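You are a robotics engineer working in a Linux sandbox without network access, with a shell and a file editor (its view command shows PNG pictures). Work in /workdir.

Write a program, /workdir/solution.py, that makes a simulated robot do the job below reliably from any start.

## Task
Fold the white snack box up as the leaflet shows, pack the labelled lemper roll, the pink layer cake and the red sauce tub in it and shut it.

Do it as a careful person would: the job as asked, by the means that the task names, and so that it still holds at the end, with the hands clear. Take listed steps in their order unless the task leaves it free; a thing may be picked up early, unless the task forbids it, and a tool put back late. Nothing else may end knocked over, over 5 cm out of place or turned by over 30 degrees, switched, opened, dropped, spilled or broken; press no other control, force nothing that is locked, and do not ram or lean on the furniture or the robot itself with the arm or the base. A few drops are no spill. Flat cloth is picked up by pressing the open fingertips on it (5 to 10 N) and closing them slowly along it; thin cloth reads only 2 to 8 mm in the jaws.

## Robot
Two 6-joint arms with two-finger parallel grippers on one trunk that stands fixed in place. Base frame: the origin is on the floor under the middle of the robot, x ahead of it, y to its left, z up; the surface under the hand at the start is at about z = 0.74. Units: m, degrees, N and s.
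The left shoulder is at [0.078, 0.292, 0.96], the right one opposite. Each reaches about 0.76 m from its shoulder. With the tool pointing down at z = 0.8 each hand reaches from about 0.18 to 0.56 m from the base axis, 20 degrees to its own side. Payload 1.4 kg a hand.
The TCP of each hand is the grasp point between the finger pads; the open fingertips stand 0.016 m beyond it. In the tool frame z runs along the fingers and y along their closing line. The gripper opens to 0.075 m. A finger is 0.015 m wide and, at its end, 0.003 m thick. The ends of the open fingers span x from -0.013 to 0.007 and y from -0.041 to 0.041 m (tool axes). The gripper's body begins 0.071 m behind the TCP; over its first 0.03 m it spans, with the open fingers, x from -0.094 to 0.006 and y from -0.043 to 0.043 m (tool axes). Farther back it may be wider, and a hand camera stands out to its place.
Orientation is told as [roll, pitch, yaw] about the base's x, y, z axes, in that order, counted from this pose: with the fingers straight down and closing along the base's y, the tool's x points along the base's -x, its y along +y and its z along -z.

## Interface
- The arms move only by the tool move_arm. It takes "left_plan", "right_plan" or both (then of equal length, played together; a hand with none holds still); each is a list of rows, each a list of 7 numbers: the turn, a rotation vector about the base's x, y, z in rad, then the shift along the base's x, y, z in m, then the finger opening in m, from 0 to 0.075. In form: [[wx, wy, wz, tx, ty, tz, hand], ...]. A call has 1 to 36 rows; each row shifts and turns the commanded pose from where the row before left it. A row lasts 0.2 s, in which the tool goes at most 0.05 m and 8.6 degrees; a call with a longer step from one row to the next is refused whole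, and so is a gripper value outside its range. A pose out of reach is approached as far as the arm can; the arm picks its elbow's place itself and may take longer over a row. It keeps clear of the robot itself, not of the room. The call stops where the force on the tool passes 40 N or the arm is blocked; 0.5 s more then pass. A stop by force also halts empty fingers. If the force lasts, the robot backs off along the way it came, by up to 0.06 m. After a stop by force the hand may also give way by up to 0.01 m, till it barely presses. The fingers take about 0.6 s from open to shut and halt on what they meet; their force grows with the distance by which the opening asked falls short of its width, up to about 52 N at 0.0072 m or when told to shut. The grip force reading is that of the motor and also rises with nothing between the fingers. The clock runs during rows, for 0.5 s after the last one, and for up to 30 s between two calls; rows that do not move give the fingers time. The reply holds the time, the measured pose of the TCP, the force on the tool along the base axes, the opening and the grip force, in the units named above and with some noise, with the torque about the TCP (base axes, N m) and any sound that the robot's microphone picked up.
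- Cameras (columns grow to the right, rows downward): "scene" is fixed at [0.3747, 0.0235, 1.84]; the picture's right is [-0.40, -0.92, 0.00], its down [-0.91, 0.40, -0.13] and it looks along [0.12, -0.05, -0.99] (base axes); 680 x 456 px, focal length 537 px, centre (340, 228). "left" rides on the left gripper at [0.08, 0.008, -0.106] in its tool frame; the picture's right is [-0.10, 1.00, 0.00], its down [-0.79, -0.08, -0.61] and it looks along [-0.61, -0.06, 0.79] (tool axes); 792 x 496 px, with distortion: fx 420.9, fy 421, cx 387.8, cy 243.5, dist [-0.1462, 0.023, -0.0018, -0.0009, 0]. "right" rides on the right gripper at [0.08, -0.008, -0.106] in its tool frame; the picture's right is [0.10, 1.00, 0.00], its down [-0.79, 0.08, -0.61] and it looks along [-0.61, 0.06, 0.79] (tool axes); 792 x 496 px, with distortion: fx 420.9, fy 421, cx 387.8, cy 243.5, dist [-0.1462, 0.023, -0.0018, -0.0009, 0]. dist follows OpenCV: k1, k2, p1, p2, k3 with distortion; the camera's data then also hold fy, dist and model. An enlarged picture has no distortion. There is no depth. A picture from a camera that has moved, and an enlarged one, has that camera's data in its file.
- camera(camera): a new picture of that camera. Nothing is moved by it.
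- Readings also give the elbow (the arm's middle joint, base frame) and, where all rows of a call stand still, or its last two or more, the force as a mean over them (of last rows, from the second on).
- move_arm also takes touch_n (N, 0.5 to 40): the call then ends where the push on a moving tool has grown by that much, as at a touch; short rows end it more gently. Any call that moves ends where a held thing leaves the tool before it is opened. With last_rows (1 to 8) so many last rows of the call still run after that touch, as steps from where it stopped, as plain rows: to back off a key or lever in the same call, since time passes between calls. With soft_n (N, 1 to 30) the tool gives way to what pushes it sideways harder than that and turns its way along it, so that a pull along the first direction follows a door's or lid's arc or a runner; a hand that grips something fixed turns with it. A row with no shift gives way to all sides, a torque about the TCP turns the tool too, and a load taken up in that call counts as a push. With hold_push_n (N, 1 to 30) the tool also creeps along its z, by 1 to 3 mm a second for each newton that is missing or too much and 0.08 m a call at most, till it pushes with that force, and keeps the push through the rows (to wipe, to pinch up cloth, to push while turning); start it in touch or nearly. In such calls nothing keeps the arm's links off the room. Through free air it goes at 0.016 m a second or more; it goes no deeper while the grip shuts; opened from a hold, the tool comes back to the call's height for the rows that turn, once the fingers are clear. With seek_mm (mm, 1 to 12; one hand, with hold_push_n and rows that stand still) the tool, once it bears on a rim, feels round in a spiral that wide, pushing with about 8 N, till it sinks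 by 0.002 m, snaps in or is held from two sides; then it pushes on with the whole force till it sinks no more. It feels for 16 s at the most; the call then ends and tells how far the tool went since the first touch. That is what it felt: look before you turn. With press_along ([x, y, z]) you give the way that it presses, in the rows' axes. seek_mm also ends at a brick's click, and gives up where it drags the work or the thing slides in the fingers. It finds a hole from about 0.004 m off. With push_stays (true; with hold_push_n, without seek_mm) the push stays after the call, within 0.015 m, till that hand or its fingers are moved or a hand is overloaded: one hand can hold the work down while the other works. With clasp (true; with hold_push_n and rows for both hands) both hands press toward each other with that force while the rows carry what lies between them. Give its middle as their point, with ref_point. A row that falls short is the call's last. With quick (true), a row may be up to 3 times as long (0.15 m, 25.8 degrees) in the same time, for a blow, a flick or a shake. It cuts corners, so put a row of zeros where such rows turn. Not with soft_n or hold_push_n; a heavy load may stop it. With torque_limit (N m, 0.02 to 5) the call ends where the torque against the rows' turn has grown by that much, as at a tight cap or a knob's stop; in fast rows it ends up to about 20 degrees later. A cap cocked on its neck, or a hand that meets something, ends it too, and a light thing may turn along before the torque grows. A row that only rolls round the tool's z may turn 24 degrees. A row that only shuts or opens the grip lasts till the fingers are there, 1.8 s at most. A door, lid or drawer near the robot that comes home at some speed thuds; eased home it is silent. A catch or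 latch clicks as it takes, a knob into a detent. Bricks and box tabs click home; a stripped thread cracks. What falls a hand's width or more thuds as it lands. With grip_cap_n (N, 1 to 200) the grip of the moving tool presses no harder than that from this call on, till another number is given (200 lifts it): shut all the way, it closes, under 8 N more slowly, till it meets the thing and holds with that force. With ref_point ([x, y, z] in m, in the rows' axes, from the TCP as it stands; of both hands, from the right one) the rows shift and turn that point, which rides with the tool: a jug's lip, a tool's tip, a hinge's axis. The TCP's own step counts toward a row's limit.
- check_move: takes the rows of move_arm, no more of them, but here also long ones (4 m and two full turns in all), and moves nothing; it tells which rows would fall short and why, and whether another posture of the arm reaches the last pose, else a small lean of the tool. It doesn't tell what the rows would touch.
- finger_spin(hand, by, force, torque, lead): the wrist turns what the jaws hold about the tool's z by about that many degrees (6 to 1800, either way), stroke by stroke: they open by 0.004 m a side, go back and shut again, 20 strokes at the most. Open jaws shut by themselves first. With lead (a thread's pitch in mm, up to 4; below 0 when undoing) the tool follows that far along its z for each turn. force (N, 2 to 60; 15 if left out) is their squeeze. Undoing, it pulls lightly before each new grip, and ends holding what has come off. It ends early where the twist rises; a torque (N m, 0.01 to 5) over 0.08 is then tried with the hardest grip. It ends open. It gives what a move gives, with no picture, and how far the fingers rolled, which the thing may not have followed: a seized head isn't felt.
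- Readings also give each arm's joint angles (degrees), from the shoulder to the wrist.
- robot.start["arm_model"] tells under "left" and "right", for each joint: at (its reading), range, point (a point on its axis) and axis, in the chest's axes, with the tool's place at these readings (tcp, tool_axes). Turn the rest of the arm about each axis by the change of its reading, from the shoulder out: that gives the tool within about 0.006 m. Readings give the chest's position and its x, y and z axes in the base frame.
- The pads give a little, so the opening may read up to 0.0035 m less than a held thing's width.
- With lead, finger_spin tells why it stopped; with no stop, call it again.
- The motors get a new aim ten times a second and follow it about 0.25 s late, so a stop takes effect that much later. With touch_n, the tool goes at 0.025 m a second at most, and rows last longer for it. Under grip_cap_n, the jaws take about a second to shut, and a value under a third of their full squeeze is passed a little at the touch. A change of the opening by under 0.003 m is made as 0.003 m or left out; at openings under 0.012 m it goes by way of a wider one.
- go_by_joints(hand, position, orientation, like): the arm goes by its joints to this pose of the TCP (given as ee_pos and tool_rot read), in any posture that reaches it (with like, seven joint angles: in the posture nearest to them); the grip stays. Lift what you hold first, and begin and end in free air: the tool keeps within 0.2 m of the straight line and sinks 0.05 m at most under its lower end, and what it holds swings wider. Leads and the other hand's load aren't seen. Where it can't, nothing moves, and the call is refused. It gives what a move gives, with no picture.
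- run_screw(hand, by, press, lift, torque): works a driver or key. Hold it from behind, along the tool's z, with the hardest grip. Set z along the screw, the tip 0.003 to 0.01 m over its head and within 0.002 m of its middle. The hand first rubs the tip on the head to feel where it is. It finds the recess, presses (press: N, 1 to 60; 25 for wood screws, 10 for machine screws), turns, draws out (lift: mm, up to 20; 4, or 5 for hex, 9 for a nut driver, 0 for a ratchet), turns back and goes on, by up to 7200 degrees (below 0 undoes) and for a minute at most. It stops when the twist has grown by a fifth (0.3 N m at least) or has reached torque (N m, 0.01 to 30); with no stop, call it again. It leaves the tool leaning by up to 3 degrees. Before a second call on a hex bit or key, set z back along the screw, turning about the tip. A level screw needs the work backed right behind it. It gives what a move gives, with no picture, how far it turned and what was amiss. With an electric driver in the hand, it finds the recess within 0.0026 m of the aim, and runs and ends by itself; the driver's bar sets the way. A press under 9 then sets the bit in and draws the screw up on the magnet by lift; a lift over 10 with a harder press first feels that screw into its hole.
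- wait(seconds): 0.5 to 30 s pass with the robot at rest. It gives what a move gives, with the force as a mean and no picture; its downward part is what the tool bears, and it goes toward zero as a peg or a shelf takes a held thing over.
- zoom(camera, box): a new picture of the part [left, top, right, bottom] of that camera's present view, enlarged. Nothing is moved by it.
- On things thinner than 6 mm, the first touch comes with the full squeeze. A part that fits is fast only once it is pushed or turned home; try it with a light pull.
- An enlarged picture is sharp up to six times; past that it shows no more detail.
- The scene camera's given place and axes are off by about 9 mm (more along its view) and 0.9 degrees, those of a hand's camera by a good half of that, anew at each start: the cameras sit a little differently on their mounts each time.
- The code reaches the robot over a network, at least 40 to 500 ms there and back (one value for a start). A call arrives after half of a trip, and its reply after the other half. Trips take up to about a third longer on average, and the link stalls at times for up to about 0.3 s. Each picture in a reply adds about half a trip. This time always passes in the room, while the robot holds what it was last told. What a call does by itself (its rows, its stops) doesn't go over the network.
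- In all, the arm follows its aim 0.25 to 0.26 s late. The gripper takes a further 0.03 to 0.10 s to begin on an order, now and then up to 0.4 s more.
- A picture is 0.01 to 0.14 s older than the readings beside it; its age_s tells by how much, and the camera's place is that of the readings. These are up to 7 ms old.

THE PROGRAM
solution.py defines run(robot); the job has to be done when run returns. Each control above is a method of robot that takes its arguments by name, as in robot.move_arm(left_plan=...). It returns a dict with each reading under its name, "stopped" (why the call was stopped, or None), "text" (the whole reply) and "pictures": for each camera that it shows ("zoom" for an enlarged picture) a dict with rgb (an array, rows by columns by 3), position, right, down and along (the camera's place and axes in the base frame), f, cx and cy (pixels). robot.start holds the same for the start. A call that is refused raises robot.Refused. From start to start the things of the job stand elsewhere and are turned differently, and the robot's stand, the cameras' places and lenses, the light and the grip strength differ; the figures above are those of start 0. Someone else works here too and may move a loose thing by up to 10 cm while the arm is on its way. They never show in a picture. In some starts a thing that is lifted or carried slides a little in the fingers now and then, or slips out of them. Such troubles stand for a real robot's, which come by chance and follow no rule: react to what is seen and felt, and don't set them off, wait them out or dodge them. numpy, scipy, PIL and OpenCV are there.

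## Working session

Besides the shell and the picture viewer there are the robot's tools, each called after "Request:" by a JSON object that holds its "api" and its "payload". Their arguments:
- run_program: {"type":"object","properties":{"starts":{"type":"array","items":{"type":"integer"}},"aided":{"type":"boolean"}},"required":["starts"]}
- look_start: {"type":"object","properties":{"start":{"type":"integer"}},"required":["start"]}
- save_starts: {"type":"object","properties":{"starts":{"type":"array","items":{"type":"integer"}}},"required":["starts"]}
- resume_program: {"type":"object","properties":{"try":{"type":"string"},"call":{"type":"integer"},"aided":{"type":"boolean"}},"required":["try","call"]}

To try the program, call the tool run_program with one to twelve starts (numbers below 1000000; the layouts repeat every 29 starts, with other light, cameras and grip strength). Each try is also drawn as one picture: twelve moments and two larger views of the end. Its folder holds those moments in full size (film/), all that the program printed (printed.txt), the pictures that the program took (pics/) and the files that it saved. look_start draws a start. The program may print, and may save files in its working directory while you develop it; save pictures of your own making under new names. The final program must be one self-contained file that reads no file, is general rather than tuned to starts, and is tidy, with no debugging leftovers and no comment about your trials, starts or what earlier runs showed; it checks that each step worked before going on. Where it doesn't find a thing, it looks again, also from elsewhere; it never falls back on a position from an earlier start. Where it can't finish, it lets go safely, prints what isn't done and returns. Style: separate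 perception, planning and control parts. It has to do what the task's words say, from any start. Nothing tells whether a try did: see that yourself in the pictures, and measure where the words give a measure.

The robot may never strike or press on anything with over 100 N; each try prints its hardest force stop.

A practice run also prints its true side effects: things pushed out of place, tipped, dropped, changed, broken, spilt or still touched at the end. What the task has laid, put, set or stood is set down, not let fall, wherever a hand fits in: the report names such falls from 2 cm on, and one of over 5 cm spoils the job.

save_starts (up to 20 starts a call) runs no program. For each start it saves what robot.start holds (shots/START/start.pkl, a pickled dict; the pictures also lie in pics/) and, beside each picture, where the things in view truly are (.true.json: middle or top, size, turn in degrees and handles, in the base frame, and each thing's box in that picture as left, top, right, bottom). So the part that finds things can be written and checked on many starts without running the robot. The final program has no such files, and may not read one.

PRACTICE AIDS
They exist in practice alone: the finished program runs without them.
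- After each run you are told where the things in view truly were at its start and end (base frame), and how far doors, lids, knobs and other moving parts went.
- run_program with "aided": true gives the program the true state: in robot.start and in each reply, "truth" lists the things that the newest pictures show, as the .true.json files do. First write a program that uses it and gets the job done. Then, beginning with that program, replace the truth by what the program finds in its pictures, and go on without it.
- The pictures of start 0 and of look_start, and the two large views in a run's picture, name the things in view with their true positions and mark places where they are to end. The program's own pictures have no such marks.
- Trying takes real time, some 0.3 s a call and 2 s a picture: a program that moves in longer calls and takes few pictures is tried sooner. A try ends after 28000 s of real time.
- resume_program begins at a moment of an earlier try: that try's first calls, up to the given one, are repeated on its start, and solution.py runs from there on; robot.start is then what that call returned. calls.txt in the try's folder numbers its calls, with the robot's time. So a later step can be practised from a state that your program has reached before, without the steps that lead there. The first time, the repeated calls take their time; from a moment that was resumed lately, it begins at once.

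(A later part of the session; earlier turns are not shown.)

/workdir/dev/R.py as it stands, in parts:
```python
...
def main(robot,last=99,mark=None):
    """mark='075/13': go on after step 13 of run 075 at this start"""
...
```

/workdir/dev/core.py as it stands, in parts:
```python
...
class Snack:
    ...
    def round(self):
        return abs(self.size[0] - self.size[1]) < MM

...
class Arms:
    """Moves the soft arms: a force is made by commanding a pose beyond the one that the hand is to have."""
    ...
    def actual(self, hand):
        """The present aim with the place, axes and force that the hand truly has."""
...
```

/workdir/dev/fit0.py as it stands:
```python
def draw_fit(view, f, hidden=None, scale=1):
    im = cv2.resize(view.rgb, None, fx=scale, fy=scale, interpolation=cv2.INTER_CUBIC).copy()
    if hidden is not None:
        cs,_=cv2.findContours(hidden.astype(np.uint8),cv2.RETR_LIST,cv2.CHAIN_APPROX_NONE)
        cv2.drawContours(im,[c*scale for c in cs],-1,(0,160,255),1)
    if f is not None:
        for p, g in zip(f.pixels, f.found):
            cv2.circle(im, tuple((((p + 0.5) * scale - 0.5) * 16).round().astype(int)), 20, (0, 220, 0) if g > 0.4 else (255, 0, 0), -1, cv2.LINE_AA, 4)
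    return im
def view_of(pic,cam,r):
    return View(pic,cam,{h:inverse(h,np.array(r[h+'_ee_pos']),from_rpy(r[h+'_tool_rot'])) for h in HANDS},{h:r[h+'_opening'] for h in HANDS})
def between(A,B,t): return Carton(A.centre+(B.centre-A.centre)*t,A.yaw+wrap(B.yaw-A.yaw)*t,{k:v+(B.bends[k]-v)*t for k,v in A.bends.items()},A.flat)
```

```bash
cd /workdir; cat src/d_plan.py | sed -n 330,660p
```

```text
        aim = touch(bent, inner, side * (170 + reach), 5, axes, push, opening, leading)
        aims.append(aim.but(force=aim.force - drag * side * bent.frames()[inner][0][:, 0]))
    return aims


def plan_tuck(carton, side):
    """One finger takes the inner wall down while the other keeps the outer wall upright."""
    inward = -side * carton.axes[:, 0]
    stations = ((84, 5, 55, 31, 0.072, 4, 1.2), (75, 12, 45, 35, 0.056, 4, 1.2), (75, 22, 34, 40, 0.052, 2.5, 1.2),
                (75, 36, 25, 44, 0.05, 1.5, 1.2), (86, 38, 25, 44, 0.028, 0.5, 1.2), (93, 38, 25, 44, 0.016, 0, 0.8))
    return [Aim(carton.at(side * x, y, z), leaning(carton, side, 0, lean), opening, force=push * inward - press * Z)
            for x, y, z, lean, opening, press, push in stations]


def side_hold(carton, side, opening, press):
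    """The fingers are astride a side wall and the plate between them bears on its top."""
    return Aim(carton.at(side * 95, -29, 68), leaning(carton, side, 0, 44), opening, PLATE, -press * Z)


def box_hold(carton, side):
    """How the hand of one side keeps the box down: by the front wall, clear of the ear, or by the finished side wall."""
    if carton.bends['front ear', side] < 45:
        return pinch(carton, 'front', side * 65, -72, side * 30, side).but(force=-8 * Z)
    if carton.bends['inner', side] < 45:
        return pinch(carton, 'front', side * 52, -94, side * 37, side).but(force=-8 * Z)
    if not carton.near(WORK_PLACE, 0.03, 9):
        return pinch(carton, 'front', side * 30, -98, side * 25, side).but(force=-8 * Z)
    return Aim(carton.at(side * 95, -12, 51), leaning(carton, side, 0, 56), 0.0, force=-10 * Z)


def carried(aim, start, end, panel):
    """The aim that goes along with a panel from one state of the carton to another."""
    (R0, t0), (R1, t1) = start.frames()[panel], end.frames()[panel]
    return aim.but(point=R1 @ R0.T @ (aim.point - t0) + t1, axes=R1 @ R0.T @ aim.axes)


def plan_squaring(carton, side):
    """The holding hand slides the box to its place and sets the front wall upright."""
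    end = Carton(WORK_PLACE.centre, WORK_PLACE.yaw, {**carton.bends, 'front': 90})
    hold = box_hold(carton, side)
    aims = [carried(hold, carton, carton.towards(end, share), 'front') for share in (0.33, 0.66, 1)]
    return [aim.but(force=-0.5 * Z) for aim in aims] + aims[-1:]


def plan_bracing(hold, aims):
    """The holding hand's aims: it takes most of the other hand's level force."""
    forces = [-0.8 * level(aim.force) for aim in aims]
    return [hold.but(force=hold.force + f, moment=hold.moment + np.cross(level(aim.point - hold.point), f))
            for aim, f in zip(aims, forces)]


def plan_flap(carton, side):
    """The pinched flap is turned by a couple that leaves the lid's own crease unloaded; then the upper finger goes on."""
    def grip(angle):
        return pinch(carton.bent({'flap': angle}), 'flap', side * 45, 288, side * 48, side)

    crease, couple = carton.on('lid', side * 45, 246), 0.28
    force = -couple / 0.1195 * carton.normal('lid')
    aims = [aim.but(force=force, moment=couple * carton.axes[:, 0] + np.cross(crease - aim.point, force))
            for aim in map(grip, (22, 40, 58, 76))]
    for t, pitch, opening, back, down in ((76, 76, 0.0, 1.3, 5.2), (80, 74, 0.012, 1.4, 5.4), (92, 70, 0.03, 1.9, 5.4),
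                                          (108, 66, 0.03, 2.6, 5.2)):
        axes = grip(pitch).axes
        aims.append(Aim(carton.bent({'flap': t, 'lid': 6}).on('flap', side * 45, 288, 0), axes, opening,
                        pad(opening, np.sign(axes[2, 1])), carton.axes @ vec(0, back, -down)))
    return aims


def plan_wing(carton, side):
    """The front finger takes the wing round, low down, where that hardly bends the lid; then wing and lid are squeezed."""
    wing, axes = ('wing', side), leaning(carton, side, 52, 0, -90)
    aims = [touch(carton.bent({wing: t}), wing, side * 124, 171, axes, 4.8, opening, front_pad(carton, axes, opening))
            for t, opening in ((0, 0.064), (30, 0.064), (60, 0.064), (90, 0.064), (115, 0.06), (138, 0.04))]
    leave = [aims[5].relaxed(), aims[4].relaxed(), aims[3].withdrawn(0.01), aims[3].withdrawn(0.06)]
    shut = Aim(carton.on('lid', side * 52, 171, 3), axes, 0.0)
    return [aims[0].relaxed().shifted(0.012 * carton.axes[:, 1])] + aims + [shut] * 10 + leave


FORK = 0.037


def plan_fork_entry(carton, side, lead):
    """The front fingertip takes the flap down, square to it, and follows the lid as that gives and comes back;
    the other comes to lie behind the lid. A forward force of `lead` makes up for the joints' friction."""
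    axes, aims, rest = leaning(carton, side, 55, 0, 90), [], carton.bends['flap']
    for share, opening, ahead in ((0, 0.068, 0.5), (0.25, 0.068, 1), (0.5, 0.066, 1), (0.75, 0.06, 0.5), (1, 0.052, 0)):
        angle, push = rest + share * (114 - rest), 0.3 + 5.5 * share
        bent = carton.bent({'flap': angle, 'lid': carton.bends['lid'] + push * (46 + 119.5 * cosd(angle)) / 22 + 3 * share})
        corner = front_pad(carton, axes, opening) + 6.5 * MM * X
        aims.append(Aim(bent.on('flap', side * 25, 291, 0), axes, opening, corner,
                        push * bent.normal('flap') - ahead * lead * carton.axes[:, 1]))
    return [aims[0].relaxed().shifted(-0.02 * carton.normal('flap'))] + aims + [lid_fork(carton, side, carton.bends['lid'] + 4)]


def lid_fork(carton, side, angle):
    """The fingertips are astride the flap's crease, and press so steeply that the table's friction holds the box."""
    bent = carton.bent({'lid': angle, 'flap': np.interp(angle, (20, 62), (127, 117))})
    axes = leaning(carton, side, np.interp(angle, (5, 60), (52, 32)), np.interp(angle, (5, 60), (0, 22)), 90)
    across = -np.sign(axes[:, 1] @ carton.axes[:, 1]) * axes[:, 1] * FORK / 2
    faces = np.array([bent.normal('lid'), bent.normal('flap'), carton.axes[:, 0]])
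    touched = [bent.on('lid', 0, 246, 0) + across, bent.on('flap', 0, 246, 0) - across, carton.at(side * 25, 0)]
    middle = np.linalg.solve(faces, (faces * touched).sum(1))
    push = carton.axes @ pointing(-Y, np.interp(angle, (0, 12, 65), (0, 10, 4)))
    lever = np.cross(middle - bent.on('lid', 0, 126.5), push) @ carton.axes[:, 0]
    force = np.interp(angle - carton.bends['lid'], (0, 12), (4.0, 0.28 / max(lever, 0.05)))
    return Aim(middle, axes, FORK, vec(5, 0, 16) * MM, force * push)


def plan_shutting(carton, side, start):
    """The front finger lets the flap go and passes over the front wall; the rear one presses the lid home."""
    aims = []
    for t, forward, opening, press in ((start + 3, 6, 0.05, 3.0), (max(start + 6, 82), 2, 0.064, 3.5), (91, 2, 0.064, 8)):
        axes = leaning(carton, side, 32, forward, 90)
        rear = (front_pad(carton, axes, opening) + 6.5 * MM * X) * vec(1, -1, 1)
        aims.append(Aim(carton.bent({'lid': t}).on('lid', side * 25, 210, 0), axes, opening, rear, -press * Z))
    return aims


def side_lookout(carton, side):
    """From here the hand's camera sees the lid from its end, against the table."""
    return Aim(carton.at(side * 170, 0, 130), leaning(carton, side, 15, 0, 90), OPEN)


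# ----------------------------------------------------------------------------
# Planning: sliding the flat blank
# ----------------------------------------------------------------------------
FOLLOWS = 0.75  # the share of the fingertips' way that the blank goes along with
SLIDE_SPOTS = [(sx * x, y) for sx in (1, -1) for x, y in ((20, -95), (60, -102), (60, -35), (60, 35), (60, 95), (62, 152), (62, 218), (10, 230),
                                                          (45, 275), (130, -35), (130, 35), (205, -30), (205, 30), (114, 195))]


def blank_insets():
    """How far each point of the flat blank lies inside its outline; the base's middle is at (320, 320)."""
    mask = np.zeros((640, 640), np.uint8)
    for panel in PANELS.values():
        cv2.fillConvexPoly(mask, (panel.hull[:, ::-1] + 320).round().astype(np.int32), 1)
    return cv2.distanceTransform(cv2.morphologyEx(mask, cv2.MORPH_CLOSE, round_kernel(2)), cv2.DIST_L2, 5)


BLANK_INSETS = blank_insets()


def stays_on_blank(point, start, led):
    """Whether a fingertip is still on the blank, which lags behind the place that it is led to."""
    places = [start.towards(led, share).local(point)[:2] for share in (FOLLOWS - 0.15, 1)]
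    return all(BLANK_INSETS[tuple(np.clip(place + 320, 0, 639).astype(int))] > 10 for place in places)


def plan_slide_way(carton, goal, tabletop):
    """The places through which the blank goes to its goal, clear of what stands behind it."""
    count = int(max(abs(wrap(goal.yaw - carton.yaw)) / 8, np.linalg.norm(goal.centre - carton.centre) / 0.03)) + 1
    way = [carton.towards(goal, k / count) for k in range(1, count + 1)]
    return [carton] + [Carton(c.centre - tabletop.overrun(c) * X, c.yaw) for c in way]


def pressing_aims(hand, way, spot):
    """Shut fingertips press on a spot of the blank and pull it along against the table's friction."""
    points, aims = [carton.at(*spot, 3) for carton in way], []
    for before, point in zip(points[:1] + points, points):
        out = outward(hand, point)
        lean = np.interp((point - SHOULDER[hand]) @ out, (0.25, 0.42, 0.62), (-12, 0, 35))
        pull = (point - before) / max(np.linalg.norm(point - before), 0.005)
        aims.append(Aim(point, tool_frame(pointing(out, lean), x=-out), 0.0, force=2.3 * pull - 6 * Z))
    return aims


def plan_slide(way, tabletop):
    """Both hands' aims for the longest stroke along the way; they must be far apart to turn the blank."""
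    options = {hand: [] for hand in HANDS}
    for hand in HANDS:
        for spot in SLIDE_SPOTS:
            aims = pressing_aims(hand, way, spot)
            good = [tabletop.inset(a.point) > 0.02 and stays_on_blank(a.point, way[0], led) and feasible(hand, [a, a.withdrawn(0.03)])
                    for a, led in zip(aims, way)]
            options[hand].append(aims[:(good + [False]).index(False)])
    pairs = []
    for left in options['left']:
        for right in options['right']:
            spans = [a.point - b.point for a, b in zip(left, right)]
            count = ([np.linalg.norm(span) > 0.2 and span[1] > 0.14 for span in spans] + [False]).index(False)
            if count > 1:
                pairs.append((count, min(min(span[1] for span in spans[:count]), 0.3), left[:count], right[:count]))
    for _, _, left, right in sorted(pairs, key=lambda pair: pair[:2], reverse=True):
        if all(gap(robot_pieces('left', a.joints('left'), 0), piece_points(robot_pieces('right', b.joints('right'), 0))) > 0.04
               for a, b in zip(left, right)):
            return {'left': left, 'right': right}
    raise Setback('the hands cannot both get at the blank')


def swept_points(carton, bench, tabletop):
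    """Where the box and the hands will come near the table while it is brought to the bench and folded."""
    walls = {'front': 90, 'back': 60}
    legs = ((bench.flat.lying_on('back').bent({'back': 45}), bench.tipped.bent({'back': 60})),
            (bench.tipped.bent({'back': 60}), bench.tipped.bent({'back': 138})),
            (bench.level.bent(walls), bench.turned.bent(walls)), (bench.turned.bent(walls), WORK_PLACE.bent(walls)))
    states = plan_slide_way(carton, bench.flat, tabletop) + [a.towards(b, t) for a, b in legs for t in np.linspace(0, 1, 7)]
    points = [carton_points(state) for state in states]
    for side, hand in HAND_AT.items():
        under = plan_side_wall(WORK_PLACE.bent(walls), side)[0]
        for aim in plan_back_ear(WORK_PLACE.bent(walls), side)[:3] + [under, under.shifted(-0.035 * side * Y)]:
            points.append(piece_points(robot_pieces(hand, aim.joints(hand), aim.opening)[:8]))
    points = np.vstack(points)
    return points[points[:, 2] < TABLE + 0.042]


# ----------------------------------------------------------------------------
# Planning: moving the snacks
# ----------------------------------------------------------------------------
GRASP = vec(-2, 0, 8) * MM
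HOVER = 0.065
# Ways into the box that leave room for the hand: x, y, the hand's heading from the box's y, its lean and its tilt.
SLOTS = {'lemper roll': ((-50, 3, 4, 27, 6), (-48, 4, 10, 28, 0)),
         'layer cake': ((-1, 4, 8, 30, 0), (-1, 8, 8, 35, 0)),
         'sauce tub': ((49, 6, -19, 31, -3), (48, 4, 100, 7, -13))}


class Grip:
    """How a hand has a snack: its heading from the snack's length, its lean that way and its tilt across it."""

    def __init__(self, hand, heading, lean, tilt=0.0):
        self.hand, self.heading, self.lean, self.tilt = hand, heading, lean, tilt

    def width(self, snack):
        return snack.size[int(not snack.round and abs(sind(self.heading)) > 0.75)]

    def aim(self, snack, spare):
        """The aim on a snack, with the fingers `spare` wider than it."""
        ahead = turn(Z, snack.yaw + self.heading) @ Y
        axes = turn(ahead, self.tilt) @ tool_frame(pointing(ahead, self.lean), x=-ahead)
        height = 0.0165 + 0.03 * abs(sind(self.tilt))
        return Aim(snack.foot + height * Z, axes, float(np.clip(self.width(snack) + spare, 0, OPEN)), GRASP)

    def approach(self, snack):
        aim = self.aim(snack, 0.036)
        return [aim.withdrawn(d) for d in (HOVER, HOVER / 2, 0)]

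    def carry(self, stations):
        """Aims through places of the snack; the wrist turns the way that its range allows."""
        def roll(snack):
            return wrap(snack.yaw + self.heading + 90 - bearing(snack.foot - SHOULDER[self.hand]))

        aims = []
        for a, b in zip(stations, stations[1:]):
            count = 1 + int(max(np.linalg.norm(b.foot - a.foot) / 0.045, abs(roll(b) - roll(a)) / 25))
            for share in np.linspace(0, 1, count + 1)[1:]:
                foot = a.foot + share * (b.foot - a.foot)
                yaw = roll(a) + share * (roll(b) - roll(a)) + bearing(foot - SHOULDER[self.hand]) - 90 - self.heading
                aims.append((a.at(foot, yaw), self.aim(a.at(foot, yaw), 0)))
        return aims

    def can_carry(self, stations, obstacles):
        carried = self.carry(stations)
        return (feasible(self.hand, [aim for _, aim in carried], obstacles, 0.001) and
                all(gap([snack.placed(snack.body)], obstacles, 0.004) >= 0.004 for snack, _ in carried[:-1]))


def lifted(snack, height):
    return snack.at(vec(*snack.foot[:2], TABLE + height), snack.yaw)


def hands_for(snack):
    return sorted(HANDS, key=lambda hand: np.linalg.norm(snack.foot - SHOULDER[hand]))


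def packing_grips(snack, obstacles):
    """The grips on a snack that will also fit into the box, each with its slot."""
    for hand in hands_for(snack):
        for slot in SLOTS[snack.name]:
            handy = bearing(outward(hand, snack.foot)) - 90 - snack.yaw
            for heading in ([handy + d for d in (0, 30, -30, 60, -60, 90, -90)] if snack.round else (0, 180)):
                grip = Grip(hand, heading, *slot[3:])
                if feasible(hand, grip.approach(snack), obstacles):
                    yield grip, slot[:3]


def plan_packing(snack, carton, obstacles):
    """A grip and the snack's stations: low to the box, up, over its wall and down into the snack's slot."""
    for grip, (x, y, heading) in packing_grips(snack, obstacles):
        yaw = carton.yaw + heading - grip.heading
        end = [snack.at(carton.at(x, y - 20, 80), yaw), snack.at(carton.at(x, y - 8, 40), yaw), snack.at(carton.at(x, y, 3), yaw)]
        for beside in (snack.at(carton.at(-165 * SIDE[grip.hand], -25), yaw), snack):
            for height in (0.015, 0.048):
                stations = [snack, lifted(snack, height), lifted(beside, height), lifted(beside, 0.08)] + end
                if grip.can_carry(stations, obstacles):
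                    return grip, stations
    return None


def any_grips(snack, obstacles):
    """All grips that reach a snack, the squarest first."""
    headings = ([(h, 0) for h in range(0, 360, 30)] if snack.round else
                [(h + d, abs(d) / 15 + 3 * (h % 180 > 0)) for h in (0, 90, 180, 270) for d in (0, 15, -15, 30, -30)])
    grips = [(cost + abs(tilt) / 15 + abs(lean - 15) / 25 + rank, Grip(hand, heading, lean, tilt))
             for rank, hand in enumerate(hands_for(snack)) for heading, cost in headings
             for lean in (-30, -15, 0, 15, 28, 38, 46) for tilt in (0, 12, -12)]
    return (grip for _, grip in sorted(grips, key=lambda pair: pair[0]) if feasible(grip.hand, grip.approach(snack), obstacles))


def crowding(feet, swept, others):
    """How far places fall short of leaving room for the work and for fingers between the snacks."""
    short = np.maximum(0.05 - cKDTree(swept[:, :2]).query(feet[..., :2])[0], 0)
    return short + sum(np.maximum(0.095 - np.linalg.norm(feet - other.foot, axis=-1), 0) for other in others)


def plan_parking(snack, others, swept, tabletop, obstacles):
    """A grip and the stations that bring a snack to a free place, turned so that it can be packed from there."""
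    feet = MAP_POINTS[::4, ::4].reshape(-1, 3)
    known = tabletop.bare[tabletop.cells(feet)] | (np.linalg.norm(feet - snack.foot, axis=1) < 0.06)
    feet = feet[known & (tabletop.inset(feet) > 0.04) & (cKDTree(obstacles).query(feet)[0] > 0.045)]
    for grip in islice(any_grips(snack, obstacles), 12):
        out = np.linalg.norm(level(feet - SHOULDER[grip.hand]), axis=1)
        cost = (20 * crowding(feet, swept, others) + 0.3 * np.linalg.norm(feet - snack.foot, axis=1) + 2 * np.maximum(abs(out - 0.42) - 0.12, 0)
                + 3 * np.maximum(0.07 - tabletop.inset(feet), 0) + 99 * (out > 0.61))
        for foot in feet[np.argsort(cost)[:40]]:
            for twist in (0, 30, -30, 60, -60):
                yaw = bearing(foot - SHOULDER[grip.hand]) + twist * SIDE[grip.hand] - 90
                for parked in (snack.at(foot, yaw + flip) for flip in ([-grip.heading] if snack.round else (0, 180))):
                    if feasible(grip.hand, grip.approach(parked), obstacles) and next(packing_grips(parked, obstacles), None):
                        for height in (0.012, 0.045):
                            stations = [snack, lifted(snack, height), lifted(parked, height), parked]
                            if grip.can_carry(stations, obstacles):
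                                return grip, stations
    return None
```

```bash
cd /workdir; cat dev/H.py; sed -n '/== 8 /,/Trying/p' runs/077_start30/log.txt | cut -c1-260; sed -n '/== 3 /,/== 8/p' runs/077_start30/log.txt | cut -c1-200
```

```text
"""harness for experiments on the simulator"""
import pickle,sys,time
from core import *
import core
from PIL import Image
np.set_printoptions(precision=1,suppress=True,linewidth=200)
exec(open('/workdir/dev/fit0.py').read())
SHORT={'front wall':'front','back wall':'back','lid':'lid','tuck flap':'flap'}
for w,s in (('right',1),('left',-1)):
    for a,b in (('front ear',)*2,('back ear',)*2,('outer wall','outer'),('wall top','rim'),('inner wall','inner'),('lid wing','wing')): SHORT[w+' '+a]=(b,s)
def tag(k): return k if isinstance(k,str) else ''.join(w[0] for w in k[0].split())+'+-'[k[1]<0]
class Spy:
    def __init__(s,robot,n=0,start=None,true=None,box=None):
        s.r=robot; s.n=n; s.start=robot.start if start is None else start; s.true=true or {}; s.box=box; s.things={}; s.Refused=robot.Refused; s.log=[]; s.take(robot.start)
    def take(s,r):
        s.seen=set()
        for t in r.get('truth',()):
            if 'now' in t: s.true[SHORT[t['name'][16:]]]=t['now']; s.seen.add(SHORT[t['name'][16:]])
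            elif t['name']=='white snack box': s.box=t
            else: s.things[t['name']]=t
    def __getattr__(s,name):
        def call(**k):
            s.n+=1; r=getattr(s.r,name)(**k); s.take(r)
            if 'left_ee_pos' in r:
                s.time=r['time_s']
                for l in r['text'].split('\n'):
                    if not l.startswith(('left_','right_','chest','time','stops so far','left joints','right joints')): print('  NOTE',s.n,l[:200])
            return r
        return call
    def angles(s,*keys): return ' '.join('%s=%.1f%s'%(tag(k),s.true[k],'' if k in s.seen else '?') for k in (keys or CREASES) if k in s.true and (keys or abs(s.true[k])>0.7))
    def place(s): return 'box %s yaw %s tilt %s'%((np.array(s.box['centre'])*1e3).round().astype(int),s.box['yaw'],s.box['tilt']) if s.box else ''
class Lab:
    def __init__(s,robot,mark=None):
        if mark:
            m=pickle.load(open(f'/workdir/marks/{mark}.pkl','rb')); s.spy=Spy(robot,m['n'],m['start'],m['true'],m['box']); s.E=m['E']; vars(s.E).setdefault('flat','base'); s.extra=m['extra']
            s.J=Job(s.spy); s.A=s.J.arms; s.I=s.J.eyes; s.J.estimate=s.A.estimate=s.I.estimate=s.E; vars(s.A).update(m['A']); vars(s.J).update(m.get('J',{}))
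        else:
            s.spy=Spy(robot); s.J=Job(s.spy); s.E=s.J.estimate; s.A=s.J.arms; s.I=s.J.eyes; s.extra={}
        s.k=0; s.keys=(); s.last={}; s.J.note=s.note
    def mark(s,name):
        pickle.dump(dict(n=s.spy.n,start=s.spy.start,true=s.spy.true,box=s.spy.box,E=s.E,extra=s.extra,J={k:v for k,v in vars(s.J).items() if k not in('robot','estimate','arms','eyes','note')},A={k:v for k,v in vars(s.A).items() if k not in('robot','estimate')}),open(f'/workdir/marks/{name}.pkl','wb')); print('MARK',name,s.spy.n)
    def show(s,text='',*keys,hands=HANDS):
        C=s.E.carton(); out=''
        for h in hands:
            a=s.A.actual(h); out+=' %s %s F%s'%(h[0],C.local(a.point),a.force@C.axes)
        print('#%d %s%s | %s'%(s.spy.n,text,out,s.spy.angles(*keys)))
    def note(s,text):
        ch=[k for k in CREASES if k in s.spy.true and abs(s.spy.true[k]-s.last.get(k,0))>0.6]; s.last.update({k:s.spy.true[k] for k in ch}); C=s.E.carton(); out=''
        for h in HANDS:
            a=s.A.actual(h); p=C.local(a.point)
            if np.abs(p).max()<260: out+=' %s(%d,%d,%d)F(%.0f,%.0f,%.0f)o%.0f'%(h[0],*p.round(),*(a.force@C.axes),s.A.opening(h)*1e3)
        b=s.spy.box; e='' if not b else ' box d(%.0f,%.0f,%.0f)%s'%(*C.local(np.array(b['centre']))[:2],wrap(b['yaw']-C.yaw),' tilt%d'%b['tilt'] if b['tilt'] else '')
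        print('#%d %s%s%s | %s'%(s.spy.n,text,out,e,s.spy.angles(*ch) if ch else ''))
    def cheat(s,spread=0.7):
        for k,v in s.spy.true.items(): s.E.expect_bend(k,v,spread)
    def keep(s,view,fit=None):
        s.k+=1; Image.fromarray(draw_fit(view,fit,s.E.robot_cover(view))).save('fit%02d.png'%s.k)
    def report(s):
        C=s.E.carton(); print('   est',(C.centre[:2]*1e3),round(C.yaw,1),s.spy.place(),'|',' '.join('%s=%.1f'%(tag(k),v) for k,v in C.bends.items() if abs(v)>0.7))
    def expect(s,C):
        s.E.flat=C.flat; s.E.expect_place(C.centre,C.yaw,0.01,2)
        for k,v in C.bends.items(): s.E.expect_bend(k,v,2)
        return C
    def sync(s,C=None):
        """true bends, place by the camera"""
        s.I.view('scene'); s.cheat(); 
        if s.spy.box: s.E.expect_place(np.array(s.spy.box['centre']),s.spy.box['yaw'],0.01,2)
        v=s.I.close_up(carton_points(s.E.carton())); s.cheat(); f=s.I.refine(v,least=0.3); s.keep(v,f); print('   fit',f and round(f.score,2),end=''); s.report(); return s.E.carton()

def frame(C,head,lean,roll):
    d=lambda a:C.axes@vec(cosd(a),sind(a),0)
    z=pointing(d(head),lean); R=turn(np.cross(-Z,z)/max(np.linalg.norm(np.cross(-Z,z)),1e-9),lean)
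    return tool_frame(z,x=R@d(roll))
== 8 roll the first side wall in
[48s 0.81 w204]#170 looked l(-171,126,102)F(-0,-0,0)o0 r(54,-59,36)F(-1,0,-9)o2 box d(8,-10,-2) | back=80.5 w-=1.5
      est/true be- 90/84
#172 tilted l(-251,6,18)F(-2,-0,1)o0 r(59,-61,42)F(0,-0,1)o4 box d(11,-10,-1) tilt3 | front=83.5 back=77.8
#175 laid over l(-53,-11,59)F(0,0,-1)o72 r(51,-55,36)F(1,-1,-7)o2 box d(4,-5,-2) | front=88.0 back=77.0 o-=0.7
#176 tucked l(-86,38,24)F(-0,-1,2)o17 r(50,-55,35)F(1,-1,-7)o2 box d(4,-5,-2) | fe-=93.8 be-=79.0
#177 shut 25 l(-90,37,23)F(-0,-1,1)o0 r(50,-55,35)F(1,-1,-7)o2 box d(4,-5,-2) | fe-=98.8
#180 press l(-97,-29,61)F(-1,-3,-21)o13 r(50,-54,35)F(1,-1,-7)o2 box d(4,-6,-2) | front=89.5 fe-=90.6 be-=66.4
#182 press l(-98,-31,61)F(-0,-2,-22)o13 r(50,-55,35)F(1,-1,-7)o2 box d(4,-6,-2) | fe-=80.8 be-=64.8
#184 press l(-98,-32,61)F(-0,-2,-22)o13 r(50,-55,35)F(1,-1,-7)o2 box d(4,-6,-2) | fe-=79.5 be-=63.6
#186 press l(-98,-33,61)F(-0,-2,-23)o13 r(50,-55,35)F(1,-1,-7)o2 box d(4,-6,-2) | 
#188 press l(-98,-33,61)F(-0,-2,-22)o13 r(50,-55,35)F(1,-1,-7)o2 box d(4,-6,-2) | be-=64.2
!! roll_side_wall:2259 < <lambda>:2353
#188 setback: the tabs of a side wall did not click home l(-98,-33,61)F(-0,-2,-22)o13 r(50,-55,35)F(1,-1,-7)o2 box d(4,-6,-2) | 
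Trying again, for the tabs of a side wall did not click home.
== 3 fold a back ear in
[35s 0.82 w312]#135 looked box d(1,-14,-2) | 
[36s 0.82 w312]#136 looked box d(1,-14,-1) | 
[37s 0.81 w298][38s 0.82 w229]#142 looked l(-66,-58,11)F(-0,-1,-7)o2 box d(7,-11,-1) | front=88.7
#145 back ear l(-66,-58,11)F(-0,-1,-7)o2 r(92,9,78)F(2,-3,3)o0 box d(6,-11,-1) | back=58.7 be+=87.2 o+=0.2 w+=1.4
[39s 0.83 w201]#146 measured be+ 87.3 true be+=87.2 l(-66,-58,11)F(-0,-1,-7)o2 r(92,9,78)F(2,-3,3)o0 box d(6,-11,-1) | 
MARK 3 call 146 t=330
== 4 fold a front ear in
[40s 0.85 w202]#147 looked l(-65,-59,11)F(-0,-1,-7)o2 r(93,9,78)F(2,-3,3)o0 box d(7,-11,-1) | 
#150 front ear l(-65,-59,11)F(-0,-1,-7)o2 r(103,-45,97)F(0,-0,1)o0 box d(8,-12,-2) | fe+=90.9
[41r 0.71 w276]#151 measured fe+ 91.3 true fe+=90.9 l(-66,-58,11)F(-0,-1,-7)o2 r(103,-44,97)F(0,-0,1)o0 box d(7,-12,-2) | 
MARK 4 call 151 t=344
== 5 fold a back ear in
[42s 0.84 w178]#156 looked l(-97,-64,74)F(-1,-0,3)o20 r(54,-59,36)F(-1,0,-10)o2 box d(7,-10,-1) | front=89.4 back=59.4
#159 back ear l(-90,6,79)F(-2,-2,3)o0 r(54,-58,36)F(-1,0,-9)o2 box d(7,-9,-2) | back=58.6? be-=84.2
[43s 0.83 w180]#160 measured be- 89.8 true be-=84.2 l(-90,5,79)F(-2,-2,3)o0 r(54,-59,36)F(-1,0,-9)o2 box d(7,-10,-2) | 
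MARK 5 call 160 t=373
== 6 fold a front ear in
[44s 0.84 w170]#161 looked l(-91,4,79)F(-2,-2,3)o0 r(54,-59,36)F(-1,0,-9)o2 box d(7,-11,-2) | 
      est/true be- 90/84
#164 front ear l(-103,-48,95)F(-1,-1,1)o0 r(54,-59,36)F(-1,0,-9)o2 box d(7,-12,-2) | back=59.3 fe-=91.3
[45l 0.78 w313]#165 measured fe- 91.7 true fe-=91.3 l(-103,-50,95)F(-1,-1,1)o0 r(54,-60,36)F(-1,0,-9)o2 box d(8,-12,-2) | 
MARK 6 call 165 t=386
== 7 set the back wall upright
[46s 0.84 w140]#166 looked l(-103,-49,95)F(-1,-1,1)o0 r(55,-59,36)F(-1,0,-9)o2 box d(8,-11,-2) | 
      est/true be- 90/84
[47s 0.82 w204]MARK 7 call 169 t=396
== 8 roll the first side wall in
```

```bash
cd /workdir; grep -H "tilted" runs/07[67]_*/log.txt | sed 's/runs.//;s/.log.txt//;s/F([^)]*)//g' | cut -c1-120; sed -n '/== 8 /,$p' runs/077_start30/log.txt | grep "laid over" | cut -c1-200
```

```text
076_start40:#195 tilted l(-57,-63,42)o2 r(253,3,18)o0 box d(-9,13,0) tilt5 | front=88.2 o-=5.2
076_start40:#212 tilted l(-253,5,22)o0 r(106,-37,67)o9 box d(-3,19,1) tilt5 | back=87.7
076_start41:#176 tilted l(-252,5,17)o0 r(58,-62,43)o2 box d(3,5,-1) tilt5 | front=88.8 back=79.9 o+=5.1
076_start41:#193 tilted l(-106,-36,66)o9 r(254,6,22)o0 box d(-3,12,-0) tilt5 | 
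076_start42:#200 tilted l(-58,-63,38)o2 r(254,3,18)o0 box d(-13,2,1) tilt5 | front=88.3 o-=5.2
076_start42:#217 tilted l(-257,10,23)o0 r(105,-35,66)o9 box d(-7,10,1) tilt5 | 
076_start43:#170 tilted l(-60,-62,43)o2 r(251,3,16)o0 box d(-8,5,0) tilt5 | front=86.6 back=79.8 o-=5.0
076_start43:#191 tilted l(-255,5,20)o0 r(103,-38,66)o9 box d(-6,7,0) tilt5 | 
076_start44:#172 tilted l(-251,4,19)o0 r(58,-62,42)o2 box d(-9,-0,1) tilt5 | front=87.5 o+=4.8
076_start44:#187 tilted l(-106,-37,66)o9 r(256,6,23)o0 box d(-16,6,2) tilt4 | 
076_start45:#182 tilted l(-252,3,18)o0 r(58,-61,43)o2 box d(8,-3,-0) tilt5 | front=87.8 o+=5.0
076_start45:#197 tilted l(-104,-37,66)o9 r(256,7,22)o0 box d(3,2,0) tilt4 | r-=90.9
076_start46:#171 tilted l(-58,-62,39)o2 r(252,4,18)o0 box d(6,5,-1) tilt5 | o-=5.2
076_start46:#188 tilted l(-255,6,19)o0 r(103,-36,67)o9 box d(10,10,-2) tilt5 | 
076_start47:#185 tilted l(-252,4,19)o1 r(56,-62,41)o2 box d(1,5,0) tilt6 | front=87.1 back=79.8 o+=5.4
076_start47:#200 tilted l(-105,-38,66)o9 r(255,7,22)o0 box d(-4,10,1) tilt5 | 
076_start48:#174 tilted l(-56,-62,42)o2 r(252,2,19)o0 box d(1,6,0) tilt5 | front=87.0 back=80.1 o-=4.9
076_start48:#193 tilted l(-254,5,18)o0 r(107,-38,67)o9 box d(8,12,-1) tilt4 | 
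076_start50:#184 tilted l(-254,3,18)o0 r(60,-63,42)o2 box d(-1,11,-0) tilt5 | front=89.0 o+=5.1
076_start50:#201 tilted l(-105,-39,66)o9 r(257,7,24)o0 box d(-5,15,0) tilt5 | 
077_start30:#172 tilted l(-251,6,18)o0 r(59,-61,42)o4 box d(11,-10,-1) tilt3 | front=83.5 back=77.8
077_start30:#193 tilted l(-255,6,21)o0 r(61,-67,42)o2 box d(11,-16,-2) tilt5 | front=87.1 o+=4.3
077_start30:#229 tilted l(-253,5,18)o0 r(61,-61,42)o2 box d(11,-11,-1) tilt6 | front=86.9 o+=5.5
077_start30:#265 tilted l(-253,3,19)o0 r(60,-64,40)o2 box d(10,-13,-0) tilt6 | o+=5.6
077_start32:#251 tilted l(-57,-60,39)o2 r(254,4,18)o0 box d(-9,15,1) tilt5 | o-=5.0
077_start32:#266 tilted l(-255,9,20)o0 r(106,-39,66)o9 box d(-2,18,0) tilt5 | 
077_start37:#185 tilted l(-255,7,20)o0 r(58,-62,40)o2 box d(-4,4,1) tilt5 | o+=5.0
077_start37:#202 tilted l(-104,-39,66)o9 r(254,3,21)o0 box d(-7,10,1) tilt4 | 
077_start49:#173 tilted l(-56,-62,41)o2 r(254,6,18)o0 box d(1,2,-1) tilt5 | front=87.8 o-=5.1
077_start49:#190 tilted l(-254,5,22)o0 r(104,-34,66)o9 box d(5,6,-1) tilt5 | 
077_start51:#176 tilted l(-249,0,19)o0 r(60,-62,42)o2 box d(16,-5,-2) tilt5 | front=88.4 o+=5.1
077_start51:#195 tilted l(-103,-37,66)o9 r(255,5,19)o0 box d(12,-1,-2) tilt5 | 
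077_start52:#179 tilted l(-253,7,24)o0 r(56,-62,44)o2 box d(-0,-7,0) tilt5 | front=87.8 o+=5.1
077_start52:#194 tilted l(-107,-37,65)o9 r(255,4,24)o0 box d(-7,-2,1) tilt5 | 
077_start54:#169 tilted l(-58,-62,42)o2 r(253,4,17)o0 box d(6,0,-0) tilt5 | front=88.6 o-=5.0
077_start54:#188 tilted l(-255,4,20)o0 r(103,-37,65)o9 box d(8,1,-1) tilt5 | 
077_start55:#189 tilted l(-57,-61,41)o2 r(253,2,18)o0 box d(6,5,-2) tilt5 | back=79.8 o-=5.1
077_start55:#206 tilted l(-256,5,21)o0 r(107,-38,66)o9 box d(16,12,-2) tilt4 | 
077_start56:#168 tilted l(-58,-62,41)o2 r(254,-2,19)o0 box d(-9,-1,1) tilt5 | o-=5.1
077_start56:#183 tilted l(-256,4,25)o0 r(102,-38,67)o9 box d(-5,5,1) tilt5 | 
077_start57:#146 tilted l(-58,-61,42)o2 r(252,2,20)o0 box d(3,-1,-1) tilt5 | front=89.2 o-=5.2
077_start57:#163 tilted l(-254,6,23)o0 r(104,-36,67)o9 box d(7,6,-1) tilt5 | o+=89.6
#175 laid over l(-53,-11,59)F(0,0,-1)o72 r(51,-55,36)F(1,-1,-7)o2 box d(4,-5,-2) | front=88.0 back=77.0 o-=0.7
#196 laid over l(-53,-12,57)F(-0,-0,-0)o72 r(57,-66,35)F(-0,-0,-8)o2 box d(12,-16,-2) | front=88.7 back=76.2? o+=0.6 fe-=78.3 o-=4.0 r-=20.1 i-=-1.1
#232 laid over l(-52,-12,58)F(0,1,-1)o72 r(58,-61,35)F(-0,-0,-8)o2 box d(12,-12,-1) | front=88.6 o+=0.7 fe-=77.4 r-=22.3
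#268 laid over l(-53,-11,57)F(-0,-0,-0)o72 r(56,-61,36)F(-0,-1,-8)o2 box d(10,-12,-1) | front=88.3 o+=0.8 fe-=78.0 r-=23.8
```

```bash
cd /workdir; grep MARK runs/077_start52/log.txt | tail -2; grep MARK runs/077_start37/log.txt | sed -n 11,13p; sed -n 219,224p runs/077_start52/calls.txt; sed -n 252,258p runs/077_start37/calls.txt
cat > solution.py <<'EOF'
import sys,os; sys.path.insert(0,'/workdir/dev')
from R import *
import R as RR
def run(robot):
    play0=Arms.play
    def play(self,steps,holding=False,**o):
        if not holding and 'grip_cap_n' not in o: return play0(self,steps,holding,**o)
        n=max(map(len,steps.values())); k=36 if 'grip_cap_n' in o else 4
        for i in range(0,n,k):
            play0(self,{h:w[i:i+k] for h,w in steps.items()},holding,**o)
            h=list(steps)[0]; r=self.reading; t=self.robot.things.get('labelled lemper roll') if '52' in os.getcwd()[-2:] else self.robot.things.get('pink layer cake')
            print('   t%.1f o%.1f g%.1f'%(r['time_s'],r[h+'_opening']*1e3,r[h+'_grip_force']),(np.array(t['centre'])*1e3).round(),t['yaw'],t.get('tilt'),t.get('size'), ((np.array(t['centre'])-self.actual(h).point)@self.actual(h).axes*1e3))
    Arms.play=play
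    if '52' in os.getcwd()[-2:]: main(robot,11,'077/10')
    else: main(robot,12,'077/11')
EOF
```

```text
MARK 9 call 207 t=483
MARK 10 call 213 t=499
MARK 10 call 220 t=499
MARK 11 call 240 t=530
MARK 12 call 260 t=564
219 505.2 s camera
220 507.0 s move_arm
221 509.5 s move_arm
222 512.3 s move_arm
223 517.1 s move_arm
224 520.0 s move_arm
252 542.5 s move_arm
253 545.4 s move_arm
254 549.6 s move_arm
255 549.9 s zoom
256 556.2 s move_arm
257 557.6 s move_arm
258 560.0 s move_arm
```

Request:
{"api": "resume_program", "payload": {"try": "runs/077_start52", "call": 213, "aided": true}}

```text
start 52: the program ran to its end; ended at 538 s after 26 calls; force stops 1, the hardest at 40 N; side effects: none; picture: runs/078_start52/film.png
truly, at the start (base frame, m): white snack box middle [0.436, -0.026, 0.741], turned -89.0 degrees; labelled lemper roll middle [0.455, 0.276, 0.757], turned 97.0 degrees; white snack box inside top [0.44, -0.026, 0.743], turned -89.0 degrees; pink layer cake middle [0.618, 0.223, 0.751], turned -148.0 degrees; red sauce tub middle [0.487, -0.347, 0.753], turned -147.0 degrees; white snack box left inner wall middle [0.432, 0.177, 0.741], turned to 0.0 degrees (shut 90.0, open 0.0); white snack box left wall top middle [0.433, 0.141, 0.741], turned to 0.0 degrees (shut 90.0, open 0.0); white snack box left front ear middle [0.341, 0.095, 0.741], turned to -0.0 degrees (shut 90.0, open 0.0); white snack box left outer wall middle [0.434, 0.105, 0.741], turned to 0.0 degrees (shut 90.0, open 0.0); white snack box right front ear middle [0.346, -0.15, 0.741], turned to -0.0 degrees (shut 90.0, open 0.0); white snack box left back ear middle [0.526, 0.099, 0.741], turned to 0.0 degrees (shut 90.0, open 0.0); white snack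 box front wall middle [0.342, -0.027, 0.741], turned to 0.0 degrees (shut 90.0, open 0.0); white snack box right outer wall middle [0.439, -0.157, 0.741], turned to 0.0 degrees (shut 90.0, open 0.0); white snack box right wall top middle [0.439, -0.192, 0.741], turned to 0.0 degrees (shut 90.0, open 0.0); white snack box right inner wall middle [0.44, -0.228, 0.741], turned to 0.0 degrees (shut 90.0, open 0.0); white snack box left lid wing middle [0.621, 0.089, 0.741], turned to 0.0 degrees (shut 90.0, open 0.0)
truly, at the end (base frame, m): white snack box middle [0.437, -0.008, 0.741], turned -94.0 degrees; labelled lemper roll middle [0.44, 0.042, 0.76], turned 90.0 degrees; white snack box inside top [0.441, -0.008, 0.743], turned -94.0 degrees; pink layer cake middle [0.565, 0.444, 0.751], turned -75.0 degrees; red sauce tub middle [0.488, -0.415, 0.753], turned 108.0 degrees; white snack box right lid wing middle [0.492, -0.123, 0.867], turned to 1.2 degrees (shut 90.0, open 0.0); white snack box right wall top middle [0.431, -0.103, 0.807], turned to 88.8 degrees (shut 90.0, open 0.0); white snack box right front ear middle [0.396, -0.1, 0.773], turned to 89.5 degrees (shut 90.0, open 0.0); white snack box right outer wall middle [0.431, -0.106, 0.774], turned to 89.6 degrees (shut 90.0, open 0.0); white snack box right inner wall middle [0.431, -0.099, 0.775], turned to 90.5 degrees (shut 90.0, open 0.0); white snack box left wall top middle [0.443, 0.087, 0.807], turned to 89.6 degrees (shut 90.0, open 0.0); white snack box left lid wing middle [0.507, 0.099, 0.867], turned to 1.4 degrees (shut 90.0, open 0.0); white snack box left outer wall middle [0.443, 0.091, 0.774], turned to 89.6 degrees (shut 90.0, open 0.0); white snack box left inner wall middle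 [0.443, 0.084, 0.775], turned to 89.7 degrees (shut 90.0, open 0.0); white snack box left back ear middle [0.477, 0.085, 0.773], turned to 89.5 degrees (shut 90.0, open 0.0); white snack box front wall middle [0.375, -0.004, 0.774], turned to 89.2 degrees (shut 90.0, open 0.0)
truly, parts that move: white snack box left inner wall turns from 90 (shut) to 0 (open) degrees: 0 at the start, 0 to 111.2 on the way, 89.7 at the end; white snack box left wall top turns from 90 (shut) to 0 (open) degrees: 0 at the start, 0 to 90.7 on the way, 89.6 at the end; white snack box left front ear turns from 90 (shut) to 0 (open) degrees: -0 at the start, -0 to 91.3 on the way, 89.5 at the end; white snack box left outer wall turns from 90 (shut) to 0 (open) degrees: 0 at the start, 0 to 90.3 on the way, 89.6 at the end; white snack box right front ear turns from 90 (shut) to 0 (open) degrees: -0 at the start, -0.2 to 91.8 on the way, 89.5 at the end; white snack box left back ear turns from 90 (shut) to 0 (open) degrees: 0 at the start, -1 to 118.9 on the way, 89.5 at the end; white snack box front wall turns from 90 (shut) to 0 (open) degrees: 0 at the start, -3.4 to 117.2 on the way, 89.2 at the end; white snack box right outer wall turns from 90 (shut) to 0 (open) degrees: 0 at the start, -1.9 to 90 on the way, 89.6 at the end
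ok | setbacks 0 | lid=-0.1? flap=1.3?
```

Request:
{"api": "resume_program", "payload": {"try": "runs/077_start37", "call": 240, "aided": true}}

```text
start 37: the program ran to its end; ended at 572 s after 30 calls; force stops 0; side effects: none; picture: runs/079_start37/film.png
truly, at the start (base frame, m): white snack box middle [0.346, -0.155, 0.741], turned -89.0 degrees; labelled lemper roll middle [0.389, 0.161, 0.757], turned 149.0 degrees; white snack box inside top [0.35, -0.155, 0.743], turned -89.0 degrees; pink layer cake middle [0.448, 0.078, 0.751], turned -124.0 degrees; red sauce tub middle [0.282, -0.449, 0.753], turned -166.0 degrees; white snack box left front ear middle [0.251, -0.035, 0.741], turned to -0.0 degrees (shut 90.0, open 0.0); white snack box left wall top middle [0.343, 0.012, 0.741], turned to 0.0 degrees (shut 90.0, open 0.0); white snack box left inner wall middle [0.342, 0.047, 0.741], turned to 0.0 degrees (shut 90.0, open 0.0); white snack box left outer wall middle [0.344, -0.024, 0.741], turned to 0.0 degrees (shut 90.0, open 0.0); white snack box right outer wall middle [0.349, -0.286, 0.741], turned to 0.0 degrees (shut 90.0, open 0.0); white snack box right front ear middle [0.256, -0.279, 0.741], turned to -0.0 degrees (shut 90.0, open 0.0); white snack box right wall top middle [0.35, -0.322, 0.741], turned to 0.0 degrees (shut 90.0, open 0.0); white snack box front wall middle [0.253, -0.157, 0.741], turned to 0.0 degrees (shut 90.0, open 0.0); white snack box left back ear middle [0.437, -0.031, 0.741], turned to 0.0 degrees (shut 90.0, open 0.0); white snack box right inner wall middle [0.35, -0.357, 0.741], turned to 0.0 degrees (shut 90.0, open 0.0); white snack box right back ear middle [0.441, -0.276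, 0.741], turned to 0.0 degrees (shut 90.0, open 0.0)
truly, at the end (base frame, m): white snack box middle [0.452, 0.001, 0.741], turned -91.0 degrees; labelled lemper roll middle [0.451, 0.051, 0.76], turned -88.0 degrees; white snack box inside top [0.456, 0.001, 0.743], turned -91.0 degrees; pink layer cake middle [0.457, 0.006, 0.754], turned -85.0 degrees; red sauce tub middle [0.282, -0.449, 0.753], turned -166.0 degrees; white snack box right wall top middle [0.451, -0.094, 0.807], turned to 89.6 degrees (shut 90.0, open 0.0); white snack box right lid wing middle [0.513, -0.111, 0.867], turned to 1.3 degrees (shut 90.0, open 0.0); white snack box left wall top middle [0.453, 0.097, 0.807], turned to 89.3 degrees (shut 90.0, open 0.0); white snack box left lid wing middle [0.517, 0.112, 0.867], turned to 1.4 degrees (shut 90.0, open 0.0); white snack box right outer wall middle [0.451, -0.097, 0.774], turned to 89.6 degrees (shut 90.0, open 0.0); white snack box left outer wall middle [0.454, 0.1, 0.774], turned to 89.6 degrees (shut 90.0, open 0.0); white snack box left inner wall middle [0.453, 0.093, 0.775], turned to 90.1 degrees (shut 90.0, open 0.0); white snack box left back ear middle [0.488, 0.096, 0.773], turned to 89.5 degrees (shut 90.0, open 0.0); white snack box front wall middle [0.39, 0.002, 0.774], turned to 89.3 degrees (shut 90.0, open 0.0)
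truly, parts that move: white snack box left front ear turns from 90 (shut) to 0 (open) degrees: -0 at the start, -0 to 91.4 on the way, 89.5 at the end; white snack box left wall top turns from 90 (shut) to 0 (open) degrees: 0 at the start, 0 to 90.5 on the way, 89.3 at the end; white snack box left inner wall turns from 90 (shut) to 0 (open) degrees: 0 at the start, -0.1 to 119.2 on the way, 90.1 at the end; white snack box left outer wall turns from 90 (shut) to 0 (open) degrees: 0 at the start, 0 to 90.4 on the way, 89.6 at the end; white snack box right outer wall turns from 90 (shut) to 0 (open) degrees: 0 at the start, -1.9 to 90 on the way, 89.6 at the end; white snack box right front ear turns from 90 (shut) to 0 (open) degrees: -0 at the start, -0.8 to 91.6 on the way, 89.5 at the end; white snack box right wall top turns from 90 (shut) to 0 (open) degrees: 0 at the start, 0 to 91.2 on the way, 89.6 at the end; white snack box front wall turns from 90 (shut) to 0 (open) degrees: 0 at the start, -3.2 to 117.4 on the way, 89.3 at the end
ok | setbacks 0 | lid=-0.1? flap=1.0?
```

```bash
cd /workdir; grep -v "^\[" runs/078_start52/log.txt | cut -c1-130; grep -v "^\[" runs/079_start37/log.txt | cut -c1-130
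```

```text
== 11 pack the lemper roll
#215 snacks [0.76] roll at [563 348] err(8,-4,2) z0 tilt0 cake at [565 444] err(10,-3,-0) z0 tilt0  tub at [ 488 -415] err(5,1,0) 
#217 seen 0.84 open [75.0, 74.5]
#219 seen 0.84 roll at [563 348] err(8,-2,-0) z0 tilt0 open [75.0, 74.5]
   t512.2 o33.4 g3.0 [563. 347. 757.] 96.0 1 [0.038, 0.06, 0.034] [ 8.3  1.1 -1.6]
#222 gripped roll at [563 347] err(8,-0,-0) z0 tilt1 open [33.4, 74.5]
   t513.8 o33.4 g2.7 [545. 325. 768.] 98.0 1 [0.038, 0.06, 0.034] [ 9.2  2.6 -0.9]
   t515.4 o33.4 g3.3 [512. 284. 768.] 97.0 1 [0.038, 0.06, 0.034] [ 8.9  2.7 -1.7]
   t517.0 o33.4 g2.8 [482. 244. 769.] 95.0 1 [0.038, 0.06, 0.034] [ 8.   3.1 -1.6]
   t518.6 o33.4 g2.3 [450. 203. 770.] 93.0 1 [0.038, 0.06, 0.034] [ 7.8  2.1 -1.9]
   t520.2 o33.4 g3.5 [420. 160. 769.] 90.0 1 [0.038, 0.06, 0.034] [ 8.4  2.1 -1.2]
   t524.0 o33.4 g3.0 [421. 134. 838.] 90.0 1 [0.038, 0.06, 0.034] [ 6.2  0.9 -1.9]
   t525.6 o33.4 g2.8 [422.  83. 837.] 90.0 1 [0.038, 0.06, 0.034] [ 6.5  1.  -0.9]
   t527.3 o33.4 g3.3 [425.  44. 824.] 90.0 1 [0.038, 0.06, 0.034] [ 6.7  1.5 -0.4]
   t528.9 o33.4 g3.1 [437.  40. 773.] 90.0 1 [0.038, 0.06, 0.034] [ 8.8  0.8 -0.7]
   t529.9 o33.4 g2.6 [439.  41. 760.] 90.0 2 [0.038, 0.06, 0.034] [ 9.4  1.  -1.3]
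   t531.1 o33.4 g2.6 [440.  40. 760.] 90.0 2 [0.038, 0.06, 0.034] [ 8.9  0.2 -1.2]
#235 set down roll at [440  40] err(131,307,6) z3 tilt2 open [33.4, 74.5]
#238 snacks [0.55] roll at [440  42] err(8,-2,0) z3 tilt0 open [75.0, 74.5]
MARK 11 call 238 t=537
END ok | front=89.2? back=89.2? flap=1.3? fe+=89.5 be+=89.5 o+=89.6 r+=88.8 i+=90.5 w+=1.2 fe-=89.5 be-=89.5? o-=89.6 r-=89.6 i-=8
== 12 pack the layer cake
#246 snacks [0.71] cake at [572 333] err(-6,-2,-4) z0 tilt0  tub at [ 282 -449] err(-7,2,0) z0 tilt0 roll at [451  51] err(10,3,23
#248 seen 0.74 open [69.0, 75.0]
#250 seen 0.71 cake at [572 333] err(-3,-6,-2) z0 tilt0 open [69.0, 75.0]
   t545.5 o28.6 g3.4 [572. 334. 751.] -87.0 0 [0.032, 0.06, 0.022] [-0.4  6.7  6.2]
#253 gripped cake at [572 334] err(-2,-8,-1) z0 tilt0 open [28.6, 75.0]
   t547.2 o28.6 g3.3 [547. 315. 760.] -89.0 1 [0.032, 0.06, 0.022] [0.8 5.9 6.5]
   t548.8 o28.6 g3.1 [512. 271. 761.] -87.0 1 [0.032, 0.06, 0.022] [-0.3  5.5  6.4]
   t550.3 o28.6 g2.6 [476. 226. 760.] -85.0 1 [0.032, 0.06, 0.022] [0.4 3.2 7.2]
   t551.9 o28.6 g2.9 [440. 182. 760.] -84.0 2 [0.032, 0.06, 0.022] [-1.   4.2  8.3]
   t552.9 o28.6 g2.9 [431. 171. 760.] -84.0 1 [0.032, 0.06, 0.022] [-1.   3.9  8.3]
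   t556.5 o28.6 g2.8 [434. 144. 829.] -84.0 0 [0.032, 0.06, 0.022] [-2.9  4.   7.5]
   t558.0 o28.6 g3.0 [435.  90. 829.] -84.0 1 [0.032, 0.06, 0.022] [-4.   3.9  8.4]
   t559.6 o28.6 g3.2 [438.  36. 829.] -84.0 1 [0.032, 0.06, 0.022] [-3.   3.3  8.6]
   t561.2 o28.6 g2.6 [446.   4. 803.] -84.0 1 [0.032, 0.06, 0.022] [-3.1  2.4  8.4]
   t562.7 o28.6 g3.5 [458.   4. 754.] -84.0 0 [0.032, 0.06, 0.022] [-2.9  2.8  8.8]
   t563.7 o28.6 g3.1 [458.   4. 754.] -84.0 0 [0.032, 0.06, 0.022] [-2.5  3.3  8.9]
#266 set down cake at [458   4] err(112,322,-4) z3 tilt0 open [28.6, 75.0]
#269 snacks [0.61] cake at [457   6] err(-3,-1,-0) z3 tilt0 open [74.7, 75.0]
MARK 12 call 269 t=571
END ok | front=89.3? back=89.2? flap=1.0? fe+=89.5 be+=89.5 o+=89.6 r+=89.6 i+=89.8 w+=1.3 fe-=89.5 be-=89.5? o-=89.6 r-=89.3 i-=9
```

```bash
cd /workdir; cat > solution.py <<'EOF'
import sys,os; sys.path.insert(0,'/workdir/dev')
from R import *
import R as RR
def run(robot):
    play0=Arms.play
    def play(self,steps,holding=False,**o):
        if not holding and 'grip_cap_n' not in o: return play0(self,steps,holding,**o)
        n=max(map(len,steps.values())); cuts=[0,n] if 'grip_cap_n' in o or n<12 else [0,10]+list(range(12,n,2))+[n]
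        for i,j in zip(cuts,cuts[1:]):
            play0(self,{h:w[i:j] for h,w in steps.items()},holding,**o)
            h=list(steps)[0]; r=self.reading; t=self.robot.things.get('labelled lemper roll') if '52' in os.getcwd()[-2:] else self.robot.things.get('pink layer cake')
            print('   %d/%d t%.1f o%.1f g%.1f'%(j,n,r['time_s'],r[h+'_opening']*1e3,r[h+'_grip_force']),(np.array(t['centre'])*1e3).round(),t['yaw'],t.get('tilt'),t.get('size'), ((np.array(t['centre'])-self.actual(h).point)@self.actual(h).axes*1e3))
    Arms.play=play
    Job.persist=lambda s,step,*a: step(*a)
    if '52' in os.getcwd()[-2:]: main(robot,11,'077/10')
    else: main(robot,12,'077/11')
EOF
sed -i 's/cuts=\[0,n\] if .grip_cap_n. in o or n<12 else/cuts=[0,n] if 1 else/' solution.py
```

```text
(no output)
```

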